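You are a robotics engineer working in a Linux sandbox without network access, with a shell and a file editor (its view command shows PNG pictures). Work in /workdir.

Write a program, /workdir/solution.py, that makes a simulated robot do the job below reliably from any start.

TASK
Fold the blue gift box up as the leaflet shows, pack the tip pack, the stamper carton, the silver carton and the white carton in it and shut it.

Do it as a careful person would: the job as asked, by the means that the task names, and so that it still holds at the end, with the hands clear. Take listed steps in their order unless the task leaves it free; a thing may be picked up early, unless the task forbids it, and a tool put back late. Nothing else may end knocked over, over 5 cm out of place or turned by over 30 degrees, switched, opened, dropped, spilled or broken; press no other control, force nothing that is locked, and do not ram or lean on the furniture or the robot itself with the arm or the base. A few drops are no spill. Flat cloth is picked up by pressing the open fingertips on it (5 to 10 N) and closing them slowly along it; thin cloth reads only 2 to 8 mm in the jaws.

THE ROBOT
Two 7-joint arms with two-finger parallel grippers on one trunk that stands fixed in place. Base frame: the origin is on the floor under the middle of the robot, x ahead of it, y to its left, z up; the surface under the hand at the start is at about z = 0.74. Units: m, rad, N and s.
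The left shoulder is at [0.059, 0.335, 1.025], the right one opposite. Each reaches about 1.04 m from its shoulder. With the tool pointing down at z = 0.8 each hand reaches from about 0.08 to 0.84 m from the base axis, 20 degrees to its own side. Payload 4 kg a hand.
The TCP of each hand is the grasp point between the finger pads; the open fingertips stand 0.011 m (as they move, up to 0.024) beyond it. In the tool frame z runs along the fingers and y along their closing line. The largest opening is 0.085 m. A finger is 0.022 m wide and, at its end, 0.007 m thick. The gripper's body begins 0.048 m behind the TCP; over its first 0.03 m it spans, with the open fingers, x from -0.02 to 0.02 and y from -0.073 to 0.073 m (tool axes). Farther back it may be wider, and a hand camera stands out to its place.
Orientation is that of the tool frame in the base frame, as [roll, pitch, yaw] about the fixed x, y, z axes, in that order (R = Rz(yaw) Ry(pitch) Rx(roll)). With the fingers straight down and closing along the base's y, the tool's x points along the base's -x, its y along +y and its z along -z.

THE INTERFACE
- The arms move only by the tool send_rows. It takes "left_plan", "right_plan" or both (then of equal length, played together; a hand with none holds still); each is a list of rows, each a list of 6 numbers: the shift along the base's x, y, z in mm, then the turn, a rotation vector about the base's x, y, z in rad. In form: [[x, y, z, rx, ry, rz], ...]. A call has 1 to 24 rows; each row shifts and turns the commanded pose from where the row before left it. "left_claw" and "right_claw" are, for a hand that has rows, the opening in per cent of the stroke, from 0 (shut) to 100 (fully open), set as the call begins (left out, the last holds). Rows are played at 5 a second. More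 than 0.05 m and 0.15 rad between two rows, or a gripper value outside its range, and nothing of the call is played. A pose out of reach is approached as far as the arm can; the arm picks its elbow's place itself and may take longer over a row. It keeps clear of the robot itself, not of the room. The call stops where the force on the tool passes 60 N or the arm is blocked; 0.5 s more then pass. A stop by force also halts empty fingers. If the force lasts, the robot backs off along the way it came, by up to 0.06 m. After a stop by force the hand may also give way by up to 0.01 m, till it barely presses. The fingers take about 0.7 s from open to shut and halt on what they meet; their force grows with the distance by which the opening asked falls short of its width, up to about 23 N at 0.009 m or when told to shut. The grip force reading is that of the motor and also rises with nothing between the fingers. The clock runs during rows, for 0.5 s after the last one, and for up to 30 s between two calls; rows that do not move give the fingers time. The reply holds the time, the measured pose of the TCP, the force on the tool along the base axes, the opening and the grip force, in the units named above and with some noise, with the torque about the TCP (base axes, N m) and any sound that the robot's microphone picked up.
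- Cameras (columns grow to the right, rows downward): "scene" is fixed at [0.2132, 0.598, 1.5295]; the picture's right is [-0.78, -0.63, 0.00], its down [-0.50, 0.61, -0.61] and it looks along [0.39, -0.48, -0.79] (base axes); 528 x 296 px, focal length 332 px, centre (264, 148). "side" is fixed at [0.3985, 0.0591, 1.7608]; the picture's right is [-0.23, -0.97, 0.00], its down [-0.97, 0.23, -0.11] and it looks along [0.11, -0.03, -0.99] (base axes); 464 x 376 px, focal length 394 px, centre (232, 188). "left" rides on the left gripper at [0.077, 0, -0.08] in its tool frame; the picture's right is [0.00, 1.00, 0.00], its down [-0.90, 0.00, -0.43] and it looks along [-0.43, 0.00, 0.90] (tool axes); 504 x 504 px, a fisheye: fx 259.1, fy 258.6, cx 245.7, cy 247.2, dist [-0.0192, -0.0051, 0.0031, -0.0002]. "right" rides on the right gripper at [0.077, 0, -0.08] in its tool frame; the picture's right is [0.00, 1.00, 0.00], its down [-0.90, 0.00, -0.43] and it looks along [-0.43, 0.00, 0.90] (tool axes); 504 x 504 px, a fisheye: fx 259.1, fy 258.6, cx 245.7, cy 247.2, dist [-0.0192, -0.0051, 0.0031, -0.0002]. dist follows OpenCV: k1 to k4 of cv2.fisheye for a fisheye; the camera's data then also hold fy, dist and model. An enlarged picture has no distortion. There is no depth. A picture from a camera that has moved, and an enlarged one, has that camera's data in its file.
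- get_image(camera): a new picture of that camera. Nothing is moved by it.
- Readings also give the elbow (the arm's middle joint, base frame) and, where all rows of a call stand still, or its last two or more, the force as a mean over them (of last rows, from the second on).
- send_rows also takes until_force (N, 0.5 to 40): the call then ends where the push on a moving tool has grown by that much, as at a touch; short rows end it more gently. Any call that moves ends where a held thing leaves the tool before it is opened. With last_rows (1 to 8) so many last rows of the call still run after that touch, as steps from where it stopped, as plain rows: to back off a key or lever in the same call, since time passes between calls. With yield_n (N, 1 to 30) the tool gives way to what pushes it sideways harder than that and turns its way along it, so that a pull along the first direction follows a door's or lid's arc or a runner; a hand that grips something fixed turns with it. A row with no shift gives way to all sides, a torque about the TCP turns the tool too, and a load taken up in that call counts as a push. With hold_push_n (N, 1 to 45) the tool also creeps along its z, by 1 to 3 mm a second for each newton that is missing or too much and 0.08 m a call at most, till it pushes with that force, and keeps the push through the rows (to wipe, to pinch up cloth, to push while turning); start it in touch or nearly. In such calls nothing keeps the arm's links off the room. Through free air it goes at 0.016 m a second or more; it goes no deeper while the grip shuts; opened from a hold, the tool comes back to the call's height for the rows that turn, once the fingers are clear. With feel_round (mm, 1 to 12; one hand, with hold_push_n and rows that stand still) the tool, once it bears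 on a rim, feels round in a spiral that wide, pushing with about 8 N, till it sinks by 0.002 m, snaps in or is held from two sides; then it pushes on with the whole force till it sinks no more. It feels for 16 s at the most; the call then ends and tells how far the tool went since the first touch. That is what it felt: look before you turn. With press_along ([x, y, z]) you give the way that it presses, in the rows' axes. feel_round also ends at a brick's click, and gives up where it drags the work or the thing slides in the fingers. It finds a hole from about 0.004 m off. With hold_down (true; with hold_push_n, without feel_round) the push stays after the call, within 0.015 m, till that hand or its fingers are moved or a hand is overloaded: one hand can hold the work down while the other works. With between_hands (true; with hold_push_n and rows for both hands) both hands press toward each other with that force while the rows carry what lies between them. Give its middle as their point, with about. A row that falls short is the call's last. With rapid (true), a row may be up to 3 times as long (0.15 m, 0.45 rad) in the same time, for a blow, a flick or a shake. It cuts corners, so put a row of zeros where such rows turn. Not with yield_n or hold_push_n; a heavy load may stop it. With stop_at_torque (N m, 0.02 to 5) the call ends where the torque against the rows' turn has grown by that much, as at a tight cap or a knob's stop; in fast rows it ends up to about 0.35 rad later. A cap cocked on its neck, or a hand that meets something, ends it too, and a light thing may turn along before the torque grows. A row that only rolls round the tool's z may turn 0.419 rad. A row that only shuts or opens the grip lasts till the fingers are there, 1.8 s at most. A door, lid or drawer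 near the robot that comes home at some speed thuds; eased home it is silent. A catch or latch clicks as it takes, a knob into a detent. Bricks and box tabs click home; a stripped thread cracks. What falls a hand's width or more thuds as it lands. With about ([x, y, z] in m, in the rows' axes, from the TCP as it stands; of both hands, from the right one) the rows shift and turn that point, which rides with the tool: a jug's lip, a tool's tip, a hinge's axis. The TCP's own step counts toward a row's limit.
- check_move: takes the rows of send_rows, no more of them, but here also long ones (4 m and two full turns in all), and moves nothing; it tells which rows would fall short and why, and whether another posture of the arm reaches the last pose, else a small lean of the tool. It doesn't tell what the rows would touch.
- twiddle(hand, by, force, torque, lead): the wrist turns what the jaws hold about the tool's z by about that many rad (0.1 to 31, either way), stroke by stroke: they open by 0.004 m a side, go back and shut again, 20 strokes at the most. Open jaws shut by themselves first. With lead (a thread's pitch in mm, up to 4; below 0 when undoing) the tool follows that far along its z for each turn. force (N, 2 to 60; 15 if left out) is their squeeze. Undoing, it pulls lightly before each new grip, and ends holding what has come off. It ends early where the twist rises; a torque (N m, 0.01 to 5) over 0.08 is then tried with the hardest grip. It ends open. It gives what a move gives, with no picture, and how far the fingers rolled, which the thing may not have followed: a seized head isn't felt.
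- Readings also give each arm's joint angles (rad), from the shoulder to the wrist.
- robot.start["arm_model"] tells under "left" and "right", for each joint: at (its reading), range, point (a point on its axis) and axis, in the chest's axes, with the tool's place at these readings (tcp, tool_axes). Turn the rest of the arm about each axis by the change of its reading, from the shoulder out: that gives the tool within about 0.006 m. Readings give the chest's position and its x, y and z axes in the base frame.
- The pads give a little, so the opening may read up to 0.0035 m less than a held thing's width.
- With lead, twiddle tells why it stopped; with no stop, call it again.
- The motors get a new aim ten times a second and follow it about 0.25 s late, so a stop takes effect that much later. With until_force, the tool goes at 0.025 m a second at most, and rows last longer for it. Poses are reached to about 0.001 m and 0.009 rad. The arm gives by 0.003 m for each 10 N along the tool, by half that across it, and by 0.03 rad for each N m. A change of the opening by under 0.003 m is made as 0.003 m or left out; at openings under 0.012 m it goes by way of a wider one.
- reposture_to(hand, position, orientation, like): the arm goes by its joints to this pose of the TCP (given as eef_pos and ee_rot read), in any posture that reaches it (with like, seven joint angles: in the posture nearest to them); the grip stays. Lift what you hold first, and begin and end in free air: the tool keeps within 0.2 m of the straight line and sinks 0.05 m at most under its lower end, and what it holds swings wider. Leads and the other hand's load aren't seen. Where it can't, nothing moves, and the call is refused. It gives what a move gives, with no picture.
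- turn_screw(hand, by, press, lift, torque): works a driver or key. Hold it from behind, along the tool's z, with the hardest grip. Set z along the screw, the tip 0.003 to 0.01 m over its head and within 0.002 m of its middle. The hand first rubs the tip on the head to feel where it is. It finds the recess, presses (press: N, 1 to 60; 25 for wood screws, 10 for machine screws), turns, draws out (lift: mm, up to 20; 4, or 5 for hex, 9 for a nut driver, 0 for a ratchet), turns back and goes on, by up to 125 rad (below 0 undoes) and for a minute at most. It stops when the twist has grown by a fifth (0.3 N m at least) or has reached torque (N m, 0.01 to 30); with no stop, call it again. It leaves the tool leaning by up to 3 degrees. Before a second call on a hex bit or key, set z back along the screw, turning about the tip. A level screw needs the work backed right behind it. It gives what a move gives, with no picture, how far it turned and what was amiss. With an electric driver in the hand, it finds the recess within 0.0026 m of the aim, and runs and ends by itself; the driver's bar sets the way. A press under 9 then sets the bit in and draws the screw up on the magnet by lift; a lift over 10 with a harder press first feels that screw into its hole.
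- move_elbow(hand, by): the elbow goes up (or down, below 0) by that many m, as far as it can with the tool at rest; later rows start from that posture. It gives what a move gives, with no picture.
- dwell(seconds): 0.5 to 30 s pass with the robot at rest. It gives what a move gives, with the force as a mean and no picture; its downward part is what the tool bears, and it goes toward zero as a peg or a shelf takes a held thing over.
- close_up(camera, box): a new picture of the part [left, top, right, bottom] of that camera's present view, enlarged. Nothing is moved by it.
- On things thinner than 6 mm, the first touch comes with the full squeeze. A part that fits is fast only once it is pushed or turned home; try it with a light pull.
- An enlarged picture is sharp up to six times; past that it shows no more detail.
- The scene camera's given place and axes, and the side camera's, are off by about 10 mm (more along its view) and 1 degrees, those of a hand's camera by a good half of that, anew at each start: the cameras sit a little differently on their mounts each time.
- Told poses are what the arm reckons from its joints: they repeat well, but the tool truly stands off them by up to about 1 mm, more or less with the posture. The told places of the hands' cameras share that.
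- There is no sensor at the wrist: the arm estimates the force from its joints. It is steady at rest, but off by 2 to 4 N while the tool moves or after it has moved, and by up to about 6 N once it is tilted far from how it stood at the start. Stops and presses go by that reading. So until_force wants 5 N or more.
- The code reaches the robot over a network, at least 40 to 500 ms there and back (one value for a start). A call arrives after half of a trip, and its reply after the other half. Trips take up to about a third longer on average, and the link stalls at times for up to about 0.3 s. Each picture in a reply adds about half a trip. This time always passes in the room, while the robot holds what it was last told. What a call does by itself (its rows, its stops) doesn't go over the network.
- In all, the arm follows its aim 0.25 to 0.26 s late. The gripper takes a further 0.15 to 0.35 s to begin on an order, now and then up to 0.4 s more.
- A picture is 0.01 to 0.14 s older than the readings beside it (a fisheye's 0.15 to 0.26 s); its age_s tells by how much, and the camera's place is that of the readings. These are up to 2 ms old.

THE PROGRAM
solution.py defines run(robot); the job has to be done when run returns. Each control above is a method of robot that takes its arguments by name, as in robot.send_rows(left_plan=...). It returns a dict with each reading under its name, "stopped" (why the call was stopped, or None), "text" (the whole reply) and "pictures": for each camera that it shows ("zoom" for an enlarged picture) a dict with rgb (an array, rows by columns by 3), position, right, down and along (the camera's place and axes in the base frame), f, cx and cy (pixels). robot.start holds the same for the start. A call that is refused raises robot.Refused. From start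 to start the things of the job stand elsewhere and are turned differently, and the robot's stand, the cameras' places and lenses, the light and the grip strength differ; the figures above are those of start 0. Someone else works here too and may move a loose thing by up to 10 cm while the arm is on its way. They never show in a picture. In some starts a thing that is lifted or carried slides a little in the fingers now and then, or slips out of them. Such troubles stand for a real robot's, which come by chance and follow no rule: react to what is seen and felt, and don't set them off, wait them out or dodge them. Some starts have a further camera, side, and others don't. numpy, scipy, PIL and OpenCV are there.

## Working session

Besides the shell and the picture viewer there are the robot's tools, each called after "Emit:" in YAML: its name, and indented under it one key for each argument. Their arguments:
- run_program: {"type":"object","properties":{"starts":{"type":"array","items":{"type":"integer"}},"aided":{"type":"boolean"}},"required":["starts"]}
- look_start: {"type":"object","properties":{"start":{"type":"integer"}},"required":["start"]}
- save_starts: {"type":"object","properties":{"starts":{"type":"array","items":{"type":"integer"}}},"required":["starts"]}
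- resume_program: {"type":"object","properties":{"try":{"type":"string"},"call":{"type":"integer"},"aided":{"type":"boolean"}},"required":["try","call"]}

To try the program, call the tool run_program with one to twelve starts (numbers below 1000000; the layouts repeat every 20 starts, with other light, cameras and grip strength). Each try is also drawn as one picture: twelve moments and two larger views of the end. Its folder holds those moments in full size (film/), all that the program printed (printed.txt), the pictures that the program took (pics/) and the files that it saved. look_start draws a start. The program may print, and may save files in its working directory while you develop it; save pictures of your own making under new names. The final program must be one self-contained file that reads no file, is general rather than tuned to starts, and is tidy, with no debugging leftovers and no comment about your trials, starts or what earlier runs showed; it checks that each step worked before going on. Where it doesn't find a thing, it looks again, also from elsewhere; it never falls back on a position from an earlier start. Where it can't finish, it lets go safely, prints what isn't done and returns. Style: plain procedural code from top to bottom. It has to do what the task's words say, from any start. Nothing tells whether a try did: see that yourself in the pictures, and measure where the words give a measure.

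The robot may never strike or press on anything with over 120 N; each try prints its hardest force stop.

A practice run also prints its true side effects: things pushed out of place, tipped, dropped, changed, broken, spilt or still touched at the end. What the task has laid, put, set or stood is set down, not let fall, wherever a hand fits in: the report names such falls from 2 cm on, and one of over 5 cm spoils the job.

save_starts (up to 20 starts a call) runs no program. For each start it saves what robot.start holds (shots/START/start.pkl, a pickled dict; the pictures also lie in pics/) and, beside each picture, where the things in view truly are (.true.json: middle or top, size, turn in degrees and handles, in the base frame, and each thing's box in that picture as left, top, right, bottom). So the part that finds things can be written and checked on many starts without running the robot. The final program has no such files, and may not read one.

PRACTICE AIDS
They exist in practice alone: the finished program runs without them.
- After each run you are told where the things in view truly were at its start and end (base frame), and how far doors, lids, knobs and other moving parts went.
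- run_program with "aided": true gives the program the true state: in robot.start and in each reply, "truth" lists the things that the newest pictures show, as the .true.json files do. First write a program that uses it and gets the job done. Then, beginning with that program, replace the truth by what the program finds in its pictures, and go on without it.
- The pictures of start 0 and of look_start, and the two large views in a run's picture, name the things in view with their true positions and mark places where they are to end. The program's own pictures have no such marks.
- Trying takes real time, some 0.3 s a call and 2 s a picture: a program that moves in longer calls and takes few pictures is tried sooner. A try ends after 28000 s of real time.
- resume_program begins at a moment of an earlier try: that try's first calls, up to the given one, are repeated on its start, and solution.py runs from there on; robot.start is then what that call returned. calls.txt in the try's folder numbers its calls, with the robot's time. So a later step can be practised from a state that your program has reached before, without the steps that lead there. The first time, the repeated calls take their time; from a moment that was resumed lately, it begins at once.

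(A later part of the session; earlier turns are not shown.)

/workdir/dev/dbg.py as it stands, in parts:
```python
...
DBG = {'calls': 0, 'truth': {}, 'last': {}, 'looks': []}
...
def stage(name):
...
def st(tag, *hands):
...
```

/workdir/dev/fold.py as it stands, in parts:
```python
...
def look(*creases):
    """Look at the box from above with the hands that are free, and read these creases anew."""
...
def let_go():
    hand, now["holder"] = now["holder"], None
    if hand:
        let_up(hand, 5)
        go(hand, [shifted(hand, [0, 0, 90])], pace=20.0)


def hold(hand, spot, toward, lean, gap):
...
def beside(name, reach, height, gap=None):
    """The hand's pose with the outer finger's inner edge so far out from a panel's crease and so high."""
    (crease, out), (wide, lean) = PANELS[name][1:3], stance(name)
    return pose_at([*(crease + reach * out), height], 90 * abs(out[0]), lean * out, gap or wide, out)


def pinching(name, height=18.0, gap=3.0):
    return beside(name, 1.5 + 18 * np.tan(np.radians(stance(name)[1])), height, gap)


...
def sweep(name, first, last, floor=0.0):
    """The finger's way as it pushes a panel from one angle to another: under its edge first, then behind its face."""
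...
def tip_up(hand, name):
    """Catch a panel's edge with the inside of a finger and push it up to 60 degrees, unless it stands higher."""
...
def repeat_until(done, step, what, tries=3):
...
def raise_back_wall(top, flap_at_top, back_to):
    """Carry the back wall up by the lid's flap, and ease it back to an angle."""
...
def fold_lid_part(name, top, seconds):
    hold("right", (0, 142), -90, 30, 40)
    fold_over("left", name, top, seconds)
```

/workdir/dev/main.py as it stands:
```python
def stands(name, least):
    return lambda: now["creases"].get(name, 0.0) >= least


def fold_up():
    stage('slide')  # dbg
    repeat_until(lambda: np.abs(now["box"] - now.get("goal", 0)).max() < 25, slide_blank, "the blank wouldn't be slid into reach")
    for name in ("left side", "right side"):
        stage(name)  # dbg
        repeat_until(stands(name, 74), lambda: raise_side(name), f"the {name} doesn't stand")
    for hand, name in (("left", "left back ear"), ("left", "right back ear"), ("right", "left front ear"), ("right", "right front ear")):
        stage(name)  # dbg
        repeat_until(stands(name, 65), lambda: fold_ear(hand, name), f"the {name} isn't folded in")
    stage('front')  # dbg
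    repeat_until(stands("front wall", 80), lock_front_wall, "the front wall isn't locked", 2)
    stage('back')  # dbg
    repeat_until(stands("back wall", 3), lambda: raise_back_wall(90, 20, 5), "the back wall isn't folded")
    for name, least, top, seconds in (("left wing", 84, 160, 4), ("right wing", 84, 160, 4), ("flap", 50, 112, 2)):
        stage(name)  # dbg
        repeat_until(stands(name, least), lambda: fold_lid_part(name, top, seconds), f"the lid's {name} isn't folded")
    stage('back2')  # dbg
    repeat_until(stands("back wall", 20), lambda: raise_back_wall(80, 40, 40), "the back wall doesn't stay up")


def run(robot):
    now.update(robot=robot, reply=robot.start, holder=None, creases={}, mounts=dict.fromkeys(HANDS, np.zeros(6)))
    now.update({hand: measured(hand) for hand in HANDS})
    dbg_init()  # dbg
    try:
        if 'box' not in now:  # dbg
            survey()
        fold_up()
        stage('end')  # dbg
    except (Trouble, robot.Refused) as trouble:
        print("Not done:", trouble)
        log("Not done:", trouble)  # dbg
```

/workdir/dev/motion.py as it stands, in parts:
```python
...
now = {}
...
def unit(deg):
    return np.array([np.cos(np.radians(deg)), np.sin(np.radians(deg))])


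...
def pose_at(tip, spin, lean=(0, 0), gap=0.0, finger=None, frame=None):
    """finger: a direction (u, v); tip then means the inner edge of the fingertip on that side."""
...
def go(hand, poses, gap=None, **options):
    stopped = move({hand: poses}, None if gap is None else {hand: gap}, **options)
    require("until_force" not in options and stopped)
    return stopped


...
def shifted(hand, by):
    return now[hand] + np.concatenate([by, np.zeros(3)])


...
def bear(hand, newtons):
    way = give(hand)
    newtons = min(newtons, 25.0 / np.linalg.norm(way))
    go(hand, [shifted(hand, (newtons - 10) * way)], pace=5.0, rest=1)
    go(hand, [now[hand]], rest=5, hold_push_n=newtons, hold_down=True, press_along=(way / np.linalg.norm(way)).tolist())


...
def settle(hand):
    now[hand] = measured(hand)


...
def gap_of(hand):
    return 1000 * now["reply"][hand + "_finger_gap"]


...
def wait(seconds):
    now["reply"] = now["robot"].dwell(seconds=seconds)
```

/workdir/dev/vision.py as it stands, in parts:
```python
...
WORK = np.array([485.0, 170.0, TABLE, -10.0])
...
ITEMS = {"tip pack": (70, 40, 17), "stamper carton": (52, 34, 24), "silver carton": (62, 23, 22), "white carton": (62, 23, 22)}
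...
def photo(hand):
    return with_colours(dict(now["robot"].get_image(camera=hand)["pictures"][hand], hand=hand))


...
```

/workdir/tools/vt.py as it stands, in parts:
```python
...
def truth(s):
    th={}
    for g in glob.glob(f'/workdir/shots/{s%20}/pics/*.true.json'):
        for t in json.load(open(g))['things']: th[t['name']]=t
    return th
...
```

```bash
cd /workdir && cat dev/fold.py
```

```text
def survey():
    """Find the flat blank, and learn from it how the hand cameras sit."""
    for x in (450, 520, 380):
        pictures = []
        for y, z, spin in ((330, 1000, 180), (60, 960, 180), (60, 1000, 0), (330, 960, 0)):
            move_both([x, y, z, -spin, 0, 0], [x + 10, y - 270, z, spin, 0, 0], 85, rest=2)
            pictures += [photo(hand) for hand in HANDS]
        score, counts, box, mounts = find_blank(pictures)
        log('survey', score, counts, box, mounts)  # dbg
        if score > 0.8 and min(sum(counts[0::2]), sum(counts[1::2])) > 250:
            now.update(box=box, mounts=mounts, survey=pictures)
            return
    raise Trouble("no flat blank is to be seen")


def vantage(hand, height=230):
    side = 1 if hand == "left" else -1
    return pose_at([0, 70 * side - 10, height], 90 * side, (0, 10 * side), 85, frame=[*now["box"][:3], WORK[3]])


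def look(*creases):
    """Look at the box from above with the hands that are free, and read these creases anew."""
    for height in (230, 300):
        free = [hand for hand in HANDS if hand != now["holder"]]
        require(move({hand: [vantage(hand, height)] for hand in free}, dict.fromkeys(free, 85), rest=2))
        for hand in free:
            settle(hand)
        pictures = [photo(hand) for hand in HANDS]
        if find_box(pictures):
            for name in creases:
                read_crease(pictures, name, range(0, 121, 3))
            if creases:
                find_box(pictures)
            seen(pictures)  # dbg
            return pictures
    raise Trouble("the box isn't to be seen")


def press_on(hand, spot, toward, lean, gap):
    """Pin the card down at a spot with a hand that leans out of the other's way; false if it isn't felt there."""
    go(hand, [pose_at([*spot, 95], toward, lean * unit(toward), gap)], gap)
    go(hand, [shifted(hand, [0, 0, -40])])
    height = 55 - touch_down(hand, 62, 7)
    st(f'press {height:.1f}', hand)  # dbg
    if not -3 < height < 15:
        go(hand, [shifted(hand, [0, 0, 95 - height])])
        return False
    bear(hand, 35)
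    now["holder"] = hand
    return True


def let_go():
    hand, now["holder"] = now["holder"], None
    if hand:
        let_up(hand, 5)
        go(hand, [shifted(hand, [0, 0, 90])], pace=20.0)


def hold(hand, spot, toward, lean, gap):
    for _ in range(4):
        if now["holder"] == hand and np.linalg.norm(to_frame(now["box"], tip_of(hand))[:2] - spot) < 12:
            return
        if now["holder"]:
            let_go()
            look()
        press_on(hand, spot, toward, lean, gap)
        look()
    raise Trouble("the box couldn't be held down")


def stance(name):
    """The jaws' opening at a panel, and the lean that keeps the inner finger off the card."""
    return (85.0, 3.0) if PANELS[name][2][0] else (32.0, 8.0)


def beside(name, reach, height, gap=None):
    """The hand's pose with the outer finger's inner edge so far out from a panel's crease and so high."""
    (crease, out), (wide, lean) = PANELS[name][1:3], stance(name)
    return pose_at([*(crease + reach * out), height], 90 * abs(out[0]), lean * out, gap or wide, out)


def pinching(name, height=18.0, gap=3.0):
    return beside(name, 1.5 + 18 * np.tan(np.radians(stance(name)[1])), height, gap)


def length_of(name):
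    crease, out, outline = PANELS[name][1:]
    return ((outline - crease) @ out)[np.abs((outline - crease) @ out[::-1]) < 15].max()


def sweep(name, first, last, floor=0.0):
    """The finger's way as it pushes a panel from one angle to another: under its edge first, then behind its face."""
    degrees = np.linspace(first, last, int(abs(last - first) / 5) + 2)
    behind, angles, length = np.interp(degrees, [55, 60], [0, 1]), np.radians(degrees), length_of(name)
    reaches = (length - 11) * np.cos(angles) + 1.5 * behind * np.sin(angles)
    heights = (length - 5.5 - 5.5 * behind) * np.sin(angles) + floor * (1 - behind) + 1.5 * behind * (1 - np.cos(angles))
    return [beside(name, reach, height) for reach, height in zip(reaches, heights)]


def tip_up(hand, name):
    """Catch a panel's edge with the inside of a finger and push it up to 60 degrees, unless it stands higher."""
    angle, floor = now["creases"].get(name, 0.0), 0.0
    first, outside = max(angle - 10, 0.0), length_of(name) * np.cos(np.radians(min(angle, 90))) + 6
    go(hand, [beside(name, outside, 90)], stance(name)[0])
    if first < 5:
        go(hand, [beside(name, outside, 9)])
        first, floor = 0.0, max(8 - touch_down(hand, 13), -3.0)
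        go(hand, [beside(name, outside, floor), sweep(name, 0, 0, floor)[0]], pace=3.0)
        st(f'edge {name} {floor:.1f}', hand)  # dbg
    else:
        go(hand, [beside(name, outside, (length_of(name) - 11) * np.sin(np.radians(first)))], pace=15.0)
    go(hand, sweep(name, first, max(first, 60), floor), pace=4.0)
    return max(first, 60)


def fold_over(hand, name, top, seconds, newtons=0):
    """Fold a panel well past upright and keep it there a while, since the crease springs back."""
    go(hand, sweep(name, tip_up(hand, name), top), pace=8.0)
    if newtons:
        way = rot_z(now["box"][3]) @ [*(-0.45 * PANELS[name][2]), -0.9]
        go(hand, [now[hand]], rest=5 * seconds - 1, hold_push_n=newtons, press_along=way.tolist())
        st(f'over {name}', hand)  # dbg
        settle(hand)
    else:
        wait(seconds)
        st(f'over {name}', hand)  # dbg
    go(hand, sweep(name, top, 60) + [beside(name, 24, 36), beside(name, 24, 90)], pace=15.0)
    now["creases"][name] = 0.57 * top + newtons / 2
    look(name)


def take_panel(hand, name):
    """Stand a panel up and pinch it."""
    go(hand, sweep(name, tip_up(hand, name), 110) + sweep(name, 110, 90) + [pinching(name, gap=None)], pace=6.0)
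    if stance(name)[0] > 32:
        go(hand, [pinching(name, gap=58), pinching(name, gap=32)], 32, pace=7.0, rest=1)
    go(hand, [pinching(name)], 0, pace=4.0, rest=2)
    st(f'pinch {name}', hand)  # dbg
    now["creases"][name] = 82.0
    return 1.0 < gap_of(hand) < 6


def repeat_until(done, step, what, tries=3):
    for _ in range(tries):
        if done():
            return
        step()
    if not done():
        raise Trouble(what)


def slide_blank():
    """Stand the left side up and, by it, slide the blank to where both hands reach all of it."""
    toward = float(np.clip(-105 - now["box"][3], -90, 20))
    hold("right", 38 * unit(toward) + (10, 0), toward, 30, 60)
    places = plan_slide(now["survey"])
    if take_panel("left", "left side"):
        let_up("right", 5)
        now["holder"] = None
        go("right", [shifted("right", [0, 0, 90]), vantage("right") + [0, -120, 0, 0, 0, 0]])
        way = []
        for now["box"] in [now["box"], *places]:
            way.append(pinching("left side", 19.5))
        go("left", way, pace=12.0, turn_pace=4.0)
        st('slid', 'left')  # dbg
        now["goal"] = places[-1]
    go("left", [now["left"]], 85, rest=3)
    go("left", [shifted("left", [0, 0, 70])], pace=15.0)
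    now["creases"]["left side"] = 60.0
    look("left side")


def raise_side(name):
    hold("right", (-15 * PANELS[name][2][0], -35), -90, 30, 60)
    fold_over("left", name, 130, 5, 12)


def fold_ear(hand, name):
    """Push an ear round with the shut fingers, low down so that its side doesn't tip over instead."""
    if hand == "left":
        hold("right", (-15, -35), -90, 30, 60)
    else:
        hold("left", (0, 25), 90, 20, 30)
    signs, top = np.sign(PANELS[name][1]), 142
    spin = 0 if name == "left back ear" else 90 * signs[1]

    def peg(angle, clear=0.0, height=None):
        place = [np.interp(angle, [0, 90, 150], [83, 84, 88]), 60.2] + 33 * unit(angle + 90) + (13.5 + clear) * unit(angle)
        lean = signs * [np.interp(angle, [0, 90, 150], [15 if spin else 5, 0, -4]), np.interp(angle, [0, 60], [8, 14])]
        return pose_at([*(signs * place), height or np.interp(angle, [40, 90], [9, 20])], spin, lean)
    go(hand, [peg(0, 18, 80)], 0)
    go(hand, [peg(0, 18)], pace=25.0)
    go(hand, [peg(angle) for angle in np.linspace(0, top, 11)], pace=12.0)
    wait(4)
    st(f'ear {name}', hand)  # dbg
    go(hand, [peg(angle) for angle in np.arange(top, 59, -15)] + [peg(60, 0, 80)], pace=20.0)
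    now["creases"][name] = 0.58 * top
    look(name)


def at_front(v, z, lean=(0, 0), gap=0.0, finger=-1):
    """The right hand's pose over the front wall, by the inner edge of its outer finger (or its inner one, +1)."""
    return pose_at([44, v, z], 0, lean, gap, (0, finger))


def roll_inner_wall():
    """Carry the front wall up by the inner wall, turn that over the ears, and end with a finger on either side."""
    if not take_panel("right", "inner wall"):
        return False
    go("right", [at_front(*([-66.6, 1.4] + 54.7 * unit(180 - wall) + 18 * unit(100 - wall / 5)), (0, wall / 5 - 10))
                 for wall in np.linspace(0, 92, 13)], pace=6.0)
    wait(4)
    st('carried', 'right')  # dbg
    over = [at_front(*([-64, 55] + 25 * unit(180 - angle) + 1.5 * unit(270 - angle)), (0, 5 - (angle - 100) * 0.19), 24) for angle in range(100, 181, 10)]
    go("right", over[:1], 24, pace=4.0, rest=2)
    go("right", over, pace=5.0)
    st('over', 'right')  # dbg
    go("right", [at_front(-39, 56.5, (0, -10))], 0, pace=4.0, rest=2)
    go("right", [at_front(-37, 56.5, (0, 6))], pace=4.0)
    go("right", [at_front(-36, 56.5, (0, 6), 36, 1)], 36, pace=5.0, rest=2)
    st('reopen', 'right')  # dbg
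    return True


def straddle_front_wall():
    """Take a rolled front wall that has sprung open between the fingers again."""
    def pushing(wall, gap=60.0):
        return at_front(*([-66.6, 1.4] + 38 * unit(180 - wall) + 1.5 * unit(270 - wall)), (0, -20), gap)
    first = now["creases"]["front wall"] - 15
    go("right", [pushing(first) + [0, 0, 70, 0, 0, 0]], 60)
    go("right", [pushing(wall) for wall in np.linspace(first, 90, 8)], pace=8.0)
    st('upright', 'right')  # dbg
    go("right", [pushing(90, 38)], 38, pace=4.0, rest=1)
    st('straddle', 'right')  # dbg
    return True


def lock_front_wall():
    """Squeeze the inner wall against the front wall, and press it down till its tabs are in their slots."""
    hold("left", (0, 25), 90, 20, 30)
    if not (straddle_front_wall if now["creases"].get("inner wall", 0.0) > 60 and now["creases"].get("front wall", 0.0) > 25 else roll_inner_wall)():
        go("right", [shifted("right", [0, 0, 70])], 40, pace=15.0)
        return look("inner wall")
    for gap, v, z in ((36, -73, 42), (30, -73, 32), (20, -72, 26), (0, -69, 25)):
        go("right", [at_front(v, z, (0, 0), max(gap, 9))], gap, pace=3.0, rest=2)
        st(f'squeeze {gap}', 'right')  # dbg
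    wait(3)
    st('waited', 'right')  # dbg
    go("right", [at_front(-68, 24, (12, 0), 9)], 15, turn_pace=4.0, rest=1)
    st('eased', 'right')  # dbg
    go("right", [now["right"]], 0, rest=5)
    st('shut', 'right')  # dbg
    let_go()
    ridge = [pose_at([-48, -62, z], 90, (-5, 10)) for z in (72, 35)]
    go("left", [pose_at([-48, 0, 90], 90, (-5, 20)), ridge[0]], 0, pace=20.0)
    go("left", [ridge[1]], pace=3.0, rest=2)
    st('ridge', 'left', 'right')  # dbg
    for _ in range(4):
        go("right", [shifted("right", 7 * give("right"))], pace=3.0, rest=2)
        st('rdown', 'left', 'right')  # dbg
    go("right", [now["right"]], 40, rest=4)
    st('open', 'left', 'right')  # dbg
    wait(3)
    go("left", [ridge[0]], pace=6.0)
    st('up', 'left', 'right')  # dbg
    go("left", [pose_at([0, 80, 120], 90, (0, 10))])
    go("right", [shifted("right", [0, 0, 80])], pace=15.0)
    now["creases"].update(dict.fromkeys([name for name in now["creases"] if "back ear" not in name] + ["front wall", "wall top", "inner wall"], 90.0))
    look("front wall")


def raise_back_wall(top, flap_at_top, back_to):
    """Carry the back wall up by the lid's flap, and ease it back to an angle."""
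    hold("right", (0, 15), -90, 20, 40)

    def held(wall, flap, reach=17.0, gap=0.0):
        return pose_at([0, *([66.6, 1.4] + 171.2 * unit(wall) + reach * unit(wall + flap))], 0, (0, 90 - wall - flap), gap)
    wall, flap = now["creases"].get("back wall", 0.0), now["creases"].get("flap", 0.0)
    if flap < 25:
        caught, flap = take_panel("left", "flap"), 82.0
    else:
        go("left", [held(wall, flap, 80, 36)], 36)
        go("left", [held(wall, flap, 17, 36)], pace=10.0)
        go("left", [held(wall, flap)], 0, pace=4.0, rest=3)
        st('pinch flap', 'left')  # dbg
        caught = 1.0 < gap_of("left") < 6
    if caught:
        way = [(angle, np.interp(angle, [wall, top], [flap, flap_at_top])) for angle in np.linspace(wall, top, 10)]
        go("left", [held(*angles) for angles in way], pace=15.0)
        wait(3)
        st('carried', 'left')  # dbg
        wall, flap = back_to, 58.0
        go("left", [held(*angles) for angles in np.linspace(way[-1], (wall, flap), 8)], pace=15.0)
    go("left", [held(wall, flap, 17, 40)], 40, rest=3)
    go("left", [held(wall, flap, 80, 40)], pace=20.0)
    now["creases"].update({"back wall": 8 + back_to / 2, "flap": 50.0})
    look("back wall", "flap")


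def fold_lid_part(name, top, seconds):
    hold("right", (0, 142), -90, 30, 40)
    fold_over("left", name, top, seconds)
```

```bash
cd /workdir && for f in e15 e16 e17 e18 e19; do echo "### $f"; cat old/$f.py; done; cat dev/x1.py; cat tools/vt.py; cat t3.py; ls runs | tail -12
```

```text
### e15


def run(robot):
    dbg_init(robot)
    HIDE.extend('LS RS lfe rfe FW WT IW lbe rbe'.split())
    now['right'][:3] -= [4.3, 2.6, 12.4]
    bear('right', -18)
    go('right', [shifted('right', [0, 0, 15])])
    zoom('side', np.array([501, 171, 740, -7.0]), [0, 30, 70], 160)
    box = true_box()
    hinge = np.array([66.6, 49.3])

    def behind(a, reach, lean, off=0.0):
        return pose_in(box, [0, *([66.6, 1.4] + reach * unit(a) + (12.5 + off) * unit(a - 90))], 90, (0, lean))

    def on_lid(a, reach=72, lean=15, into=0.0):
        return pose_in(box, [0, *(hinge + reach * unit(90 + a) + (1.4 - into + 11 * abs(np.cos(np.radians(a + lean)))) * unit(a))], 90, (0, lean))

    def tuck(v, z):
        return pose_in(box, [0, v - 10, z - 4.6], -90, (0, -25))
    go('right', [tuck(-62.5, 65)])
    touch_down('right', 20)
    bear('right', 14)
    st('hold', box, 'right')
    go('left', [behind(a, np.interp(a, [50, 90], [160, 120]), np.interp(a, [40, 90], [40, 15])) for a in np.linspace(27, 90, 8)], pace=12.0)
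    zoom('scene', box, [0, 30, 70], 160)
    for lo, hi in ((5, 45), (45, 63)):
        go('left', [on_lid(a) for a in np.linspace(lo, hi, 6)], pace=8.0)
        st(f'L{hi}', box, 'left', 'right')
    bear('right', -14)
    go('right', [tuck(-72, 62), tuck(-72, 78)], pace=6.0)
    st('free', box, 'left')
    zoom('scene', box, [0, -20, 60], 110)
    go('right', [tuck(-52, 78)], pace=5.0)
    st('tuck', box, 'left', 'right')
    move({'left': [on_lid(76)], 'right': [tuck(-54, 66)]}, pace=3.0)
    st('L76', box, 'left', 'right')
    zoom('scene', box, [0, -20, 60], 110)
    go('right', [tuck(-90, 80)], pace=10.0)
    st('off', box, 'left')
    go('left', [on_lid(90)], pace=3.0)
    st('L90', box, 'left')
    go('left', [on_lid(90, into=8)], pace=3.0)
    wait(4)
    st('press', box, 'left')
    go('left', [on_lid(90, into=-60)], pace=6.0)
    st('up', box, 'left')
    wait(10)
    zoom('scene', box, [0, 0, 40], 110)
    st('rest', box)
### e16


def run(robot):
    dbg_init(robot)
    HIDE.extend('LS RS lfe rfe FW WT IW lbe rbe'.split())
    zoom('side', np.array([501, 171, 740, -7.0]), [0, 120, 20], 170)
    box = true_box()
    move({'left': [pose_in(box, [0, 280, 120], 0)], 'right': [pose_in(box, [0, 100, 120], -90, (0, -30))]})
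    hold_down('right', box, (0, 142), -90, (0, -30), 40)
    st('hold', box, 'right')
    at = lambda reach, height, gap=32.0: beside(box, (0, 237.8), (0, 1), 0, reach, height, gap)
    go('left', [at(28, 90), at(28, 22)], 32)
    go('left', [at(4, 20)], pace=6.0)
    go('left', [at(4, 18, 3.0)], 0, pace=4.0, rest=2)
    st('pinch', box, 'left')
    let_up('right', 60)
    hold_down('right', box, (0, 10), -90, (0, -20), 40)

    def held(a, flap, reach=17, gap=0):
        return pose_in(box, [0, *([66.6, 1.4] + 171.2 * unit(a) + reach * unit(a + flap))], 0, (0, 90 - a - flap), gap)
    way = [held(a, np.interp(a, [0, 40, 80], [82, 45, 40])) for a in range(0, 81, 10)]
    go('left', way, pace=15.0)
    wait(3)
    st('carry', box, 'left', 'right')
    go('left', [held(a, np.interp(a, [40, 80], [58, 40])) for a in range(70, 39, -10)], pace=15.0)
    st('back', box, 'left', 'right')
    go('left', [now['left']], 40, rest=3)
    st('open', box, 'left', 'right')
    go('left', [held(40, 58, 70, 40)])
    let_up('right', 100)
    st('free', box)
    move({'left': [pose_in(box, [0, 300, 220], 90, (0, 40))], 'right': [pose_in(box, [0, -72, 100], -90, (0, -25))]}, {'left': 0, 'right': 0})
    zoom('scene', box, [0, 100, 60], 170)
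    wait(0.5)
    st('end', box)
### e17


def run(robot):
    dbg_init(robot)
    HIDE.extend('LS RS lfe rfe FW WT IW lbe rbe'.split())
    zoom('side', np.array([501, 171, 740, -7.0]), [0, 30, 70], 160)
    box = true_box()
    hinge = np.array([66.6, 49.3])

    def behind(a, reach, lean, off=0.0):
        return pose_in(box, [0, *([66.6, 1.4] + reach * unit(a) + (12.5 + off) * unit(a - 90))], 90, (0, lean))

    def on_lid(a, reach=50, lean=15, into=0.0):
        return pose_in(box, [0, *(hinge + reach * unit(90 + a) + (1.4 - into + 11 * abs(np.cos(np.radians(a + lean)))) * unit(a))], 90, (0, lean))

    def tuck(v, z):
        return pose_in(box, [0, v - 10, z - 4.6], -90, (0, -25))
    go('right', [tuck(-62.5, 65)])
    touch_down('right', 20)
    bear('right', 16)
    st('hold', box, 'right')
    go('left', [pose_in(box, [0, 300, 60], 90, (0, 40)), behind(20, 160, 40)], pace=20.0)
    go('left', [behind(a, np.interp(a, [50, 90], [160, 100]), np.interp(a, [40, 90], [40, 15])) for a in np.linspace(27, 90, 8)], pace=12.0)
    zoom('scene', box, [0, 30, 70], 160)
    st('up', box, 'left', 'right')
    for lo, hi in ((5, 30), (30, 45), (45, 55), (55, 65)):
        go('left', [on_lid(a) for a in np.linspace(lo, hi, 6)], pace=6.0)
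        st(f'L{hi}', box, 'left', 'right')
    zoom('scene', box, [0, 0, 60], 110)
    wait(3)
    st('wait', box, 'left', 'right')
    let_up('right', 3)
    st('let', box, 'left', 'right')
    go('right', [tuck(-84, 58), tuck(-84, 80)], pace=6.0)
    st('free', box, 'left')
    zoom('scene', box, [0, -20, 60], 110)
    wait(0.5)
### e18


def run(robot):
    dbg_init(robot)
    HIDE.extend('LS RS lfe rfe FW WT IW lbe rbe'.split())
    zoom('scene', np.array([501, 171, 740, -7.0]), [0, 0, 60], 110)
    box = true_box()
    hinge = np.array([66.6, 49.3])

    def on_lid(a, reach=47, lean=15, into=0.0):
        return pose_in(box, [0, *(hinge + reach * unit(90 + a) + (1.4 - into + 11 * abs(np.cos(np.radians(a + lean)))) * unit(a))], 90, (0, lean))

    def tuck(v, z):
        return pose_in(box, [0, v - 11, z + 1], -90, (0, -5))
    go('right', [tuck(-92, 80), tuck(-92, 72)], pace=8.0)
    go('left', [on_lid(67)], pace=4.0)
    st('ready', box, 'left', 'right')
    for v, z in ((-74, 68), (-63, 63), (-53, 58)):
        go('right', [tuck(v, z)], pace=4.0)
        st(f'tuck{v}', box, 'left', 'right')
    move({'left': [on_lid(73), on_lid(80)], 'right': [tuck(-55, 54)]}, pace=2.0)
    st('L80', box, 'left', 'right')
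    zoom('scene', box, [0, -20, 60], 110)
    go('right', [tuck(-80, 60), tuck(-100, 100)], pace=10.0)
    st('off', box, 'left')
    go('left', [on_lid(90)], pace=2.0)
    st('L90', box, 'left')
    go('left', [on_lid(90, into=8)], pace=2.0)
    wait(4)
    st('press', box, 'left')
    go('left', [on_lid(90, into=-60)], pace=4.0)
    st('up', box, 'left')
    wait(10)
    zoom('scene', box, [0, 0, 40], 110)
    st('rest', box)
    wait(0.5)
### e19


def run(robot):
    dbg_init(robot)
    print(now['left'], now['right'])
    move({'left': [[450, 150, 1020, -180, 0, 0]], 'right': [[450, -280, 1040, 180, 0, 0]]}, {'left': 85, 'right': 85})
    for spin, z in ((-180, 1020), (-90, 960), (0, 1020), (90, 960)):
        go('left', [[450, 150, z, spin, 0, 0]], rest=2, turn_pace=8.0)
        look('left')
    jt('left')
    move({'left': [[450, 400, 1000, 90, 0, 0]], 'right': [[470, 0, 1000, 180, 0, 0]]})
    for spin, z in ((180, 1000), (90, 950), (0, 1000), (-90, 950)):
        go('right', [[470, 0, z, spin, 0, 0]], rest=2)
        look('right')
    jt('right')
    go('right', [[540, -200, 1000, 0, 0, 0]], rest=2)
    look('right')
    t = things()['silver carton']
    go('right', [[t['centre'][0] * 1000, t['centre'][1] * 1000, 860, (t['yaw'] + 90) % 180 - 90, 0, 0]], rest=2)
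    look('right')
    print(now['reply']['time_s'])


def run(robot):
    now.update(robot=robot, reply=robot.start, holder=None, creases={}, mounts=dict.fromkeys(HANDS, np.zeros(6)))
    dbg_init()
    now.update({hand: measured(hand) for hand in HANDS})
    photo('right'); wait(0.5)
    st('a', 'right')
    zoom('scene', [44, -121, 30], 60)
    print(now['reply']['text'])


def zoom(cam, p, half):
    pic = now['robot'].get_image(camera=cam)['pictures'][cam]
    d = to_base(now['box'], p) / 1000 - pic['position']; z = d @ pic['along']
    x = pic['cx'] + pic['f'] * (d @ pic['right']) / z; y = pic['cy'] + pic['f'] * (d @ pic['down']) / z; k = pic['f'] * half / 1000 / z
    h, w = pic['rgb'].shape[:2]
    now['robot'].close_up(camera=cam, box=[int(max(0, x - k * w / h)), int(max(0, y - k)), int(min(w, x + k * w / h)), int(min(h, y + k))])
import sys,glob,json,time,re
src=open('/workdir/dev/motion.py').read()+open('/workdir/dev/vision.py').read()
exec(src)
np.set_printoptions(precision=1, suppress=True, linewidth=200)
def load(f):
    d=json.load(open(f.replace('.png','.json')))
    d['rgb']=cv2.imread(f)[:,:,::-1].copy(); d['hand']='left' if 'left' in f.split('/')[-1] else 'right'; d['file']=f
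    return with_colours(d)
def hand_pics(run):
    return [load(f) for f in sorted(glob.glob(f'/workdir/runs/{run}/pics/*.png')) if re.search(r'/(?!000)\d+_(left|right)',f)]
def draw(pic,outlines,k=2,col=(255,0,0)):
    im=cv2.resize(pic['rgb'],None,fx=k,fy=k,interpolation=cv2.INTER_CUBIC)
    for o in outlines: cv2.polylines(im,[np.round(16*((o+0.5)*k-0.5)).astype(np.int32)],True,col,1,cv2.LINE_AA,4)
    return im
def save(ims,cols,f='/workdir/view/m.png'):
    while len(ims)%cols: ims=ims+[np.zeros_like(ims[0])]
    cv2.imwrite(f,np.vstack([np.hstack(ims[i:i+cols]) for i in range(0,len(ims),cols)])[:,:,::-1])
def truth(s):
    th={}
    for g in glob.glob(f'/workdir/shots/{s%20}/pics/*.true.json'):
        for t in json.load(open(g))['things']: th[t['name']]=t
    return th
now['mounts']={h:np.zeros(6) for h in HANDS}
048_start8
049_start1
049_start11
049_start13
049_start2
050_start1
050_start13
050_start8
051_start14
051_start8
052_start8
053_start8cat: t3.py: No such file or directory
```

```bash
cd /workdir && cat runs/052_start8/log.txt | cut -c1-230; cat old/steps.py | head -150
```

```text
== slide (call 132, 230s)
== left side (call 132, 230s)
== right side (call 132, 230s)
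== left back ear (call 132, 230s)
== right back ear (call 132, 230s)
== left front ear (call 132, 230s)
== right front ear (call 132, 230s)
== front (call 132, 230s)
238s edge inner wall -0.4 r:[  44.2 -153.     2.4] F[ -2. -16.   6.] g34.1 | LS=78 RS=75 lfe=83 rfe=84 lbe=83 rbe=82 box[0.2 0.1] 0.2 t0
246s pinch inner wall r:[  44.8 -122.8   23.9] F[-1.  1.  5.] g33.3 | WT=2 IW=90 box[0.  1.1] 0.2 t0
251s   look [498.2 168.7  -8.7] [45, 211] box[-0.2  0.2] -0.3 t0 LS=80/78 RS=75/75 lfe=83/83 rfe=87/84 lbe=90/83 rbe=83/82 IW=57/55
264s pinch inner wall r:[  44.  -123.3   19.7] F[-3.  2. -1.] g2.9 | FW=4 WT=4 IW=74 box[-0.2  0.2] -0.3 t0
273s carried r:[ 44.  -64.3  73.4] F[ -1.  -3. -10.] g2.9 | lfe=89 rfe=89 FW=89 WT=-2 IW=10 box[-0.2  0.2] -0.3 t1
277s over r:[ 44.  -26.2  63.8] F[-1. -2.  5.] g24.4 | rfe=96 WT=7 IW=75 box[0.8 0.4] -0.3 t0
281s reopen r:[ 44.1 -53.9  59.6] F[-0. -1.  0.] g35.9 | RS=78 rfe=89 FW=86 IW=86 box[0.8 0.4] -0.3 t0
284s squeeze 36 r:[ 43.8 -52.3  48.3] F[ 0. -0.  3.] g35.9 | LS=81 RS=81 rfe=91 FW=89 WT=9 IW=97 box[0.8 0.4] -0.3 t0
285s squeeze 30 r:[ 43.7 -54.2  40.1] F[0. 1. 9.] g30.7 | WT=13 IW=108 box[0.8 0.4] -0.3 t0
287s squeeze 20 r:[ 44. -56.  39.] F[-1.  4. 12.] g24.7 | LS=83 RS=83 IW=115 box[0.8 0.4] -0.3 t0
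288s squeeze 0 r:[ 44.2 -58.1  38.4] F[-1.  5. 14.] g20.3 | WT=17 IW=119 box[0.8 0.4] -0.3 t0
292s waited r:[ 44.1 -60.6  38.1] F[-3.  1. 15.] g14.0 | LS=86 RS=86 WT=26 IW=126 box[0.8 0.4] -0.3 t0
293s eased r:[ 44.1 -59.   29. ] F[-1.  5.  5.] g18.5 | WT=29 box[0.8 0.4] -0.3 t0
296s shut r:[ 44.1 -63.3  27. ] F[ 1. -1.  2.] g9.1 | WT=56 IW=123 box[0.8 0.4] -0.3 t0
307s ridge l:[-48.  -64.   53.4] F[-9.  2. 42.] g0.0 r:[ 44.1 -63.7  26.7] F[ 2. -2. -3.] g9.1 | WT=60 IW=120 box[0.8 0.4] -0.3 t1
308s rdown l:[-47.9 -64.1  53.4] F[-9.  2. 42.] g0.0 r:[ 44.3 -63.7  26.7] F[ 2. -2.  4.] g9.1 |  box[0.8 0.4] -0.3 t1
310s rdown l:[-47.8 -64.3  53.3] F[-9.  2. 42.] g0.0 r:[ 44.5 -64.1  26.6] F[ 3. -3. 11.] g9.1 |  box[0.8 0.4] -0.3 t1
311s rdown l:[-47.7 -64.4  53. ] F[-8.  2. 40.] g0.0 r:[ 44.6 -64.3  26.2] F[ 3. -1. 17.] g9.1 | WT=65 IW=115 box[ 0.9 -0.6] -0.3 t1
   >> heard: click, click
313s rdown l:[-47.3 -64.   51.4] F[-8.  2. 39.] g0.0 r:[ 44.6 -64.2  24.2] F[ 3.  1. 21.] g9.6 | LS=89 RS=89 WT=83 IW=98 box[ 0.9 -0.6] -0.3 t1
316s open l:[-47.3 -63.3  50. ] F[-7.  3. 36.] g0.0 r:[ 45.3 -64.4  26.3] F[-1. -1. -1.] g40.3 | WT=95 IW=86 box[ 0.9 -0.6] -0.3 t1
321s up l:[-48.6 -63.1  70.2] F[ 1.  0. -1.] g0.0 r:[ 45.7 -64.4  26. ] F[-1. -1. -1.] g40.3 |  box[ 0.9 -0.6] -0.3 t0
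330s   look [499.1 168.7  -8.6] [192, 242] box[ 0.  -0.7] -0.4 t0 LS=90/90 RS=90/90 lfe=90/90 rfe=90/90 lbe=91/83 rbe=86/82 FW=89/89 WT=90/94 IW=90/86
== back (call 180, 330s)
338s press 6.5 r:[ 0.1 15.4  6.5] F[-1.  1.  0.] g40.0 |  box[ 0.  -0.7] -0.4 t0
342s   look [499.4 169.1  -8.6] [155, 96] box[-0.2 -1.1] -0.4 t0 LS=90/90 RS=90/90 lfe=90/90 rfe=90/90 lbe=91/83 rbe=85/82 FW=88/89 WT=90/94 IW=90/86
351s edge flap -0.3 l:[  0.7 258.9   3.1] F[ 2. 13. -0.] g33.3 |  box[-0.2 -1.1] 0.6 t0
357s pinch flap l:[ -0.1 239.9  17.9] F[-1. -0. -0.] g0.0 | FLAP=14 box[-0.1 -2.1] 0.6 t0
364s   look [499.3 167.7  -8.5] [184, 93] box[-0.2 -0.8] 0.5 t0 LS=90/90 RS=90/90 lfe=90/90 rfe=90/90 lbe=92/83 rbe=86/81 FW=87/89 WT=90/94 IW=90/86 BW=1/0 FLAP=10/14
374s edge flap -0.0 l:[  0.5 258.    3. ] F[-2.  9.  1.] g32.8 | FLAP=11 box[-0.2 -0.8] 0.5 t0
380s pinch flap l:[  0.3 238.6  18. ] F[ 1. -2.  0.] g2.9 | FLAP=82 box[-0.2 -0.8] 0.5 t0
388s carried l:[ -0.   61.4 187.7] F[ 1.  0. -4.] g3.1 | lbe=89 rbe=89 WT=91 IW=88 BW=85 FLAP=18 box[-0.2 -0.8] 0.5 t0
399s   look [499.5 168.1  -8.5] [155, 56] box[-0.3 -1.2] -0.5 t0 LS=90/89 RS=90/89 lfe=90/90 rfe=90/90 lbe=92/84 rbe=87/82 FW=87/89 WT=89/91 IW=90/88 BW=15/15 FLAP=28/45
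== left wing (call 215, 399s)
Not done: stop for practice


def hold_down(hand, box, at, spin, lean, gap):
    go(hand, [pose_in(box, [at[0], at[1], 90], spin, lean, gap)], gap)
    go(hand, [pose_in(box, [at[0], at[1], 16], spin, lean, gap)])
    touch_down(hand, 25)
    bear(hand, 35)


def lift_edge(hand, box, hinge, out, length, spin, lean=(0, 0), gap=85.0):
    """Catch a flat panel's edge with the inside of one finger and tip it up."""
    hinge, out = np.array(hinge, float), np.array(out, float)
    lean = np.array(lean) + 3.0 * out

    def at(reach, height):
        return pose_in(box, [*(hinge + reach * out), height], spin, lean, gap, out)
    go(hand, [at(length + 6, 90)], gap)
    go(hand, [at(length + 6, 9)])
    touch_down(hand, 18)
    floor = now[hand][2] - at(0, 0)[2] - 1.0
    go(hand, [at(length + 6, floor), at(length - 11, floor)], pace=3.0)
    go(hand, [at((length - 11) * np.cos(a), floor + (length - 5.5) * np.sin(a)) for a in np.radians(np.arange(5, 56, 5))], pace=4.0)
    st('up', box, hand)
    return at


def raise_side(box, sign):
    hold_down("right", box, (-15 * sign, -35), -90, (0, -30), 60)
    at = lift_edge("left", box, (81.5 * sign, 10), (sign, 0), 48, 90)
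    arc = [at(36 * np.cos(a) + 1.5 * np.sin(a), 1.5 + 36 * np.sin(a)) for a in np.radians(np.arange(60, 131, 5))]
    go("left", arc, pace=8.0)
    go("left", [now["left"]], rest=23, hold_push_n=12, press_along=list(rot_z(box[3]) @ [-sign * 0.45, 0, -0.9]))
    st('over', box, 'left', 'right')
    settle("left")
    go("left", arc[::-2] + [at(25, 40), at(25, 90)], pace=15.0)
    st('rest', box)


def fold_ear(hand, box, su, sv, top=150):
    def peg(angle, clear=0.0, height=None):
        along, normal = np.array([-np.sin(np.radians(angle)), np.cos(np.radians(angle))]), unit(angle)
        a, b = np.array([np.interp(angle, [0, 90, 150], [83, 84, 88]), 63.2]) + 33 * along + (14 + clear) * normal
        height = height or np.interp(angle, [40, 90], [9, 20])
        return pose_in(box, [su * a, sv * (b - 3), height], 0, (3 * su, 12 * sv))
    go(hand, [peg(0, 32, 80)], 0)
    go(hand, [peg(0, 32)])
    go(hand, [peg(a) for a in np.linspace(0, top, 11)], pace=12.0)
    wait(4)
    st('ear', box, hand)
    go(hand, [peg(a) for a in np.arange(top, 59, -15)] + [peg(60, 0, 80)], pace=20.0)
    st('rest', box)


def beside(box, hinge, out, spin, reach, height, gap=32.0):
    """Pose of the outer finger's inner edge, so far out from a crease and so high."""
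    out = np.array(out, float)
    return pose_in(box, [*(hinge + reach * out), height], spin, 8.0 * out, gap, out)


def tip_up(hand, box, hinge, out, spin, length):
    at = lambda reach, height: beside(box, hinge, out, spin, reach, height)
    go(hand, [at(length + 6, 90)], 32)
    go(hand, [at(length + 6, 9)])
    touch_down(hand, 18)
    floor = now[hand][2] - at(0, 0)[2] - 1.0
    go(hand, [at(length + 6, floor), at(length - 11, floor)], pace=3.0)
    st('edge', box, hand)
    go(hand, [at((length - 11) * np.cos(a), floor + (length - 5.5) * np.sin(a)) for a in np.radians(np.arange(5, 56, 5))], pace=4.0)
    st('up', box, hand)


def fold_over(hand, box, hinge, out, spin, r, top, seconds=4):
    at = lambda reach, height: beside(box, hinge, out, spin, reach, height)
    arc = [at(r * np.cos(a) + 1.5 * np.sin(a), 1.5 + r * np.sin(a) - 1.5 * np.cos(a)) for a in np.radians(np.linspace(60, top, 16))]
    go(hand, arc, 32, pace=8.0)
    wait(seconds)
    st('over', box, hand)
    go(hand, arc[::-2] + [at(20, 32), at(20, 90)], pace=15.0)
    st('rest', box)


def take_panel(hand, box, hinge, out, spin, r, depth):
    at = lambda reach, height, gap=32.0: beside(box, hinge, out, spin, reach, height, gap)
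    arc = lambda angles: [at(r * np.cos(a) + 1.5 * np.sin(a), 1.5 + r * np.sin(a) - 1.5 * np.cos(a)) for a in np.radians(angles)]
    for angles in ([60, 70, 80, 90], [100], [110], [100, 88]):
        go(hand, arc(angles), pace=6.0)
        st(f'behind{angles[-1]}', box, hand)
    go(hand, [at(0.14 * depth + 1.5, depth)], pace=6.0)
    go(hand, [at(0.14 * depth + 1.5, depth, 3.0)], 0, pace=4.0, rest=2)
    st('pinch', box, hand)
```

```bash
cd /workdir && ls runs/048_* -d; ls runs/048_start8/pics | head -40; ls tools old; python3 - <<'E'
exec(open('tools/vt.py').read())
for s in range(20):
    t=truth(s)
    print(s,' '.join(f"{n[:5]}({t[n]['centre'][0]*1000:.0f},{t[n]['centre'][1]*1000:.0f},{t[n]['yaw']:.0f})" for n in ITEMS if n in t), [ (n,np.round(v['centre'],2).tolist(),v.get('size'),v.get('yaw')) for n,v in t.items() if n not in ITEMS and not n.startswith('blue gift box')])
print(truth(0)['silver carton'])
E
```

```text
runs/048_start11
runs/048_start13
runs/048_start14
runs/048_start16
runs/048_start2
runs/048_start3
runs/048_start6
runs/048_start8
000_left.json
000_left.png
000_right.json
000_right.png
000_scene.json
000_scene.png
000_side.json
000_side.png
003_left.json
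003_left.png
006_left.json
006_left.png
008_left.json
008_left.png
011_left.json
011_left.png
014_right.json
014_right.png
017_right.json
017_right.png
020_right.json
020_right.png
022_right.json
022_right.png
025_right.json
025_right.png
027_right.json
027_right.png
old:
e1.py
e10.py
e11.py
e12.py
e13.py
e14.py
e15.py
e16.py
e17.py
e18.py
e19.py
e2.py
e3.py
e4.py
e5.py
e6.py
e7.py
e8.py
e9.py
kin.py
lib0.py
mk.sh
steps.py

tools:
cam.py
fitc.py
layouts.py
montage.py
t1.py
t2.py
t3.py
t4.py
t5.py
vt.py
0 tip p(653,-96,130) stamp(599,-146,133) silve(550,-193,131) white(503,-237,132) []
1 tip p(504,-108,167) stamp(491,-180,170) silve(480,-247,168) white(469,-310,169) []
2 tip p(651,-121,85) stamp(578,-118,88) silve(510,-115,86) white(447,-112,87) [('cream parts board', [0.55, -0.12, 0.74], [0.12, 0.28, 0.008], 88.0)]
3 tip p(661,-232,62) stamp(595,-202,65) silve(533,-173,63) white(475,-146,64) [('cream parts board', [0.57, -0.19, 0.74], [0.12, 0.28, 0.008], 65.0)]
4 tip p(384,-128,-152) stamp(422,-190,-149) silve(457,-248,-151) white(490,-303,-150) [('cream parts board', [0.44, -0.22, 0.74], [0.12, 0.28, 0.008], -149.0)]
5 tip p(306,-205,-146) stamp(349,-263,-143) silve(390,-318,-145) white(428,-369,-144) []
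6 tip p(450,-114,-100) stamp(522,-123,-97) silve(589,-132,-99) white(653,-140,-98) [('cream parts board', [0.55, -0.13, 0.74], [0.12, 0.28, 0.008], -97.0)]
7 tip p(588,-99,-150) stamp(628,-161,-147) silve(665,-217,-149) white(700,-271,-148) []
8 tip p(580,-152,90) stamp(507,-155,93) silve(439,-158,91) white(375,-161,92) [('cream parts board', [0.48, -0.16, 0.74], [0.12, 0.28, 0.008], 93.0)]
9 tip p(722,-133,98) stamp(650,-146,101) silve(583,-159,99) white(521,-171,100) []
10 tip p(603,-80,-154) stamp(638,-144,-151) silve(670,-203,-153) white(701,-259,-152) []
11 tip p(352,-180,-76) stamp(422,-159,-73) silve(487,-140,-75) white(548,-121,-74) [('cream parts board', [0.45, -0.15, 0.74], [0.12, 0.28, 0.008], -73.0)]
12 tip p(527,-117,163) stamp(510,-188,166) silve(494,-254,164) white(479,-316,165) [('cream parts board', [0.5, -0.22, 0.74], [0.12, 0.28, 0.008], 166.0)]
13 tip p(774,-218,53) stamp(713,-177,56) silve(657,-139,54) white(604,-104,55) [('cream parts board', [0.69, -0.16, 0.74], [0.12, 0.28, 0.008], 56.0)]
14 tip p(438,-114,-118) stamp(504,-144,-115) silve(565,-173,-117) white(623,-200,-116) [('cream parts board', [0.53, -0.16, 0.74], [0.12, 0.28, 0.008], -115.0)]
15 tip p(363,-163,-85) stamp(435,-153,-82) silve(503,-143,-84) white(566,-135,-83) [('cream parts board', [0.47, -0.15, 0.74], [0.12, 0.28, 0.008], -82.0)]
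16 tip p(407,-86,-112) stamp(477,-109,-109) silve(541,-131,-111) white(602,-151,-110) [('cream parts board', [0.51, -0.12, 0.74], [0.12, 0.28, 0.008], -109.0)]
17 tip p(437,-150,-76) stamp(507,-129,-73) silve(572,-109,-75) white(633,-90,-74) [('cream parts board', [0.54, -0.12, 0.74], [0.12, 0.28, 0.008], -73.0)]
18 tip p(420,-171,-98) stamp(493,-178,-95) silve(561,-184,-97) white(625,-189,-96) [('cream parts board', [0.52, -0.18, 0.74], [0.12, 0.28, 0.008], -95.0)]
19 tip p(577,-367,4) stamp(567,-295,8) silve(558,-227,5) white(550,-164,7) [('cream parts board', [0.56, -0.26, 0.74], [0.12, 0.28, 0.008], 8.0)]
{'name': 'silver carton', 'centre': [0.55, -0.193, 0.759], 'size': [0.062, 0.023, 0.022], 'yaw': 131.0, 'tilt': 0, 'foot_top_z': [0.748, 0.77], 'box': [7, 221, 28, 256]}
```

```bash
cd /workdir && python3 - <<'E'
import re
p='dev/fold.py'; s=open(p).read()
s=s.replace('''    side = 1 if hand == "left" else -1
    return pose_at([0, 70 * side - 10, height], 90 * side, (0, 10 * side), 85, frame=[*now["box"][:3], WORK[3]])
''','''    side, v = (-1, -80) if hand == "right" else (1, 130 if "front wall" in now["creases"] else 60)
    return pose_at([0, v, height], 90 * side, (0, 10 * side), 85, frame=[*now["box"][:3], WORK[3]])
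''')
s=s.replace('''    bear(hand, 35)
    now["holder"] = hand
    return True
''','''    bear(hand, 35)
    now["holder"] = hand
    if spot[1] > 66:
        now["creases"]["base"] = now["creases"].pop("back wall", 0.0)
    return True
''')
s=s.replace('''    hand, now["holder"] = now["holder"], None
    if hand:
''','''    hand, now["holder"] = now["holder"], None
    if "base" in now["creases"]:
        now["creases"]["back wall"] = now["creases"].pop("base")
    if hand:
''')
s=s.replace('''    go(hand, sweep(name, tip_up(hand, name), 110) + sweep(name, 110, 90) + [pinching(name, gap=None)], pace=6.0)
''','''    go(hand, sweep(name, tip_up(hand, name), 110), pace=6.0)
    st(f'tipped {name}', hand)  # dbg
    go(hand, sweep(name, 110, 60) + [beside(name, 38, 32), beside(name, 38, 18)], pace=12.0)
    st(f'backed {name}', hand)  # dbg
    go(hand, [pinching(name, gap=None)], pace=6.0)
''')
a=s.index('def raise_back_wall'); b=s.index('def fold_lid_part')
s=s[:a]+'''def raise_back_wall(top, flap_at_top, back_to):
    """Carry the back wall up by the lid's flap, and ease it back to an angle."""
    hold("right", (0, 15), -90, 20, 40)

    def held(wall, flap, reach=18.0, gap=0.0):
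        return pose_at([0, *([66.6, 1.4] + 171.2 * unit(wall) + reach * unit(wall + flap))], 0, (0, 90 - wall - flap), gap)
    wall, flap = now["creases"].get("back wall", 0.0), max(now["creases"]["flap"], 62.0)
    go("left", [held(wall, flap, 80, 42)], 42)
    go("left", [held(wall, flap, 20, 42)], pace=10.0)
    go("left", [held(wall, flap)], 0, pace=4.0, rest=4)
    st('pinch flap', 'left')  # dbg
    if 1.0 < gap_of("left") < 6:
        way = [(angle, np.interp(angle, [wall, top], [flap, flap_at_top])) for angle in np.linspace(wall, top, 10)]
        go("left", [held(*angles) for angles in way], pace=15.0)
        wait(3 if back_to else 0.5)
        st('carried', 'left')  # dbg
        wall, flap = back_to, np.interp(back_to, [0, 40], [75, 58])
        go("left", [held(*angles) for angles in np.linspace(way[-1], (wall, flap), 8)], pace=15.0, rest=0 if back_to else 10)
        now["creases"].update({"back wall": 8 + back_to / 2, "flap": 52.0})
    go("left", [held(wall, flap, 20, 42)], 42, rest=3)
    go("left", [held(wall, flap, 80, 42)], pace=20.0)
    look("back wall", "flap")


'''+s[b:]
open(p,'w').write(s)
p='dev/main.py'; s=open(p).read()
s=s.replace('''    stage('back')  # dbg
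    repeat_until(stands("back wall", 3), lambda: raise_back_wall(90, 20, 5), "the back wall isn't folded")
''','''    stage('back')  # dbg
    repeat_until(stands("flap", 35), lambda: fold_lid_part("flap", 88, 2), "the lid's flap can't be lifted")
    stage('back1')  # dbg
    repeat_until(stands("back wall", 3), lambda: raise_back_wall(90, 20, 0), "the back wall isn't folded")
''')
s=s.replace('''        stage('end')  # dbg
''','''        stage('pack')  # dbg
        pack_all()
        stage('end')  # dbg
''')
open(p,'w').write(s)
E
cat > dev/pack.py <<'E'


def pack_all():
    let_go()
    look("back wall", "flap")
    rec = []
    for x in (430, 660):
        go("right", [[x, -225, 1000, 90, 0, 0]], 85, rest=2)
        settle("right")
        photo("right")
    for name in ITEMS:
        t = DBG['truth'].get(name)
        if t is None:
            continue
        spin = (t['yaw'] + 90 + 120) % 180 - 120
        for z in (900, 815):
            go("right", [[1000 * t['centre'][0] + 5, 1000 * t['centre'][1] - 4, z, spin + 3, 0, 0]], 85, rest=2)
            photo("right")
    go("right", [shifted("right", [0, 0, 100])])
    look()
E
cat tools/t3.py; ./mk.py
```

```text
exec(open('/workdir/tools/vt.py').read())
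ims=[]
import builtins
for s in (2,3,6,8,11,13,14,16):
    A=hand_pics(f'048_start{s}'); now['mounts']={h:np.zeros(6) for h in HANDS}
    score,counts,box,now['mounts']=find_blank(A[:8]); th=truth(s)
    plan,grid=from_above(A[:8],[shade_of(p,'clutter') for p in A[:8]],TABLE+8,5.0)
    ims.append(cv2.resize(np.repeat((128+127*plan).astype(np.uint8).T[::-1,::-1,None],3,2),None,fx=2,fy=2))
    t0=time.time(); log=[]
    print=lambda *a: log.append(' '.join(map(str,a)))
    out=[]
    for n in list(ITEMS)[:3]:
        for p in rough_items(A[8:9],n,(200,-480,860,100),3 if n.startswith('sil') else 2):
            r=fit_item(A[8:10],n,p)
            if r is None: out.append(f'{n[:3]} none'); continue
            t=min((th[k] for k in ITEMS),key=lambda t:np.linalg.norm(1000*np.array(t['centre'][:2])-r[0][:2]))
            out.append(f"{t['name'][:3]} {r[0]-[*(1000*np.array(t['centre'][:2])),748,(t['yaw']-r[0][3]+90)%180-90+r[0][3]]} {'' if r[1]==ITEMS[n] else r[1]}")
    print=builtins.print
    print(s,f'{time.time()-t0:.1f}s',' '.join(out)); print('     ',[l.split()[3] for l in log if 'rough' in l],[l[l.rindex('['):] for l in log if 'size' in l][:12])
save(ims,4)
892 lines
```

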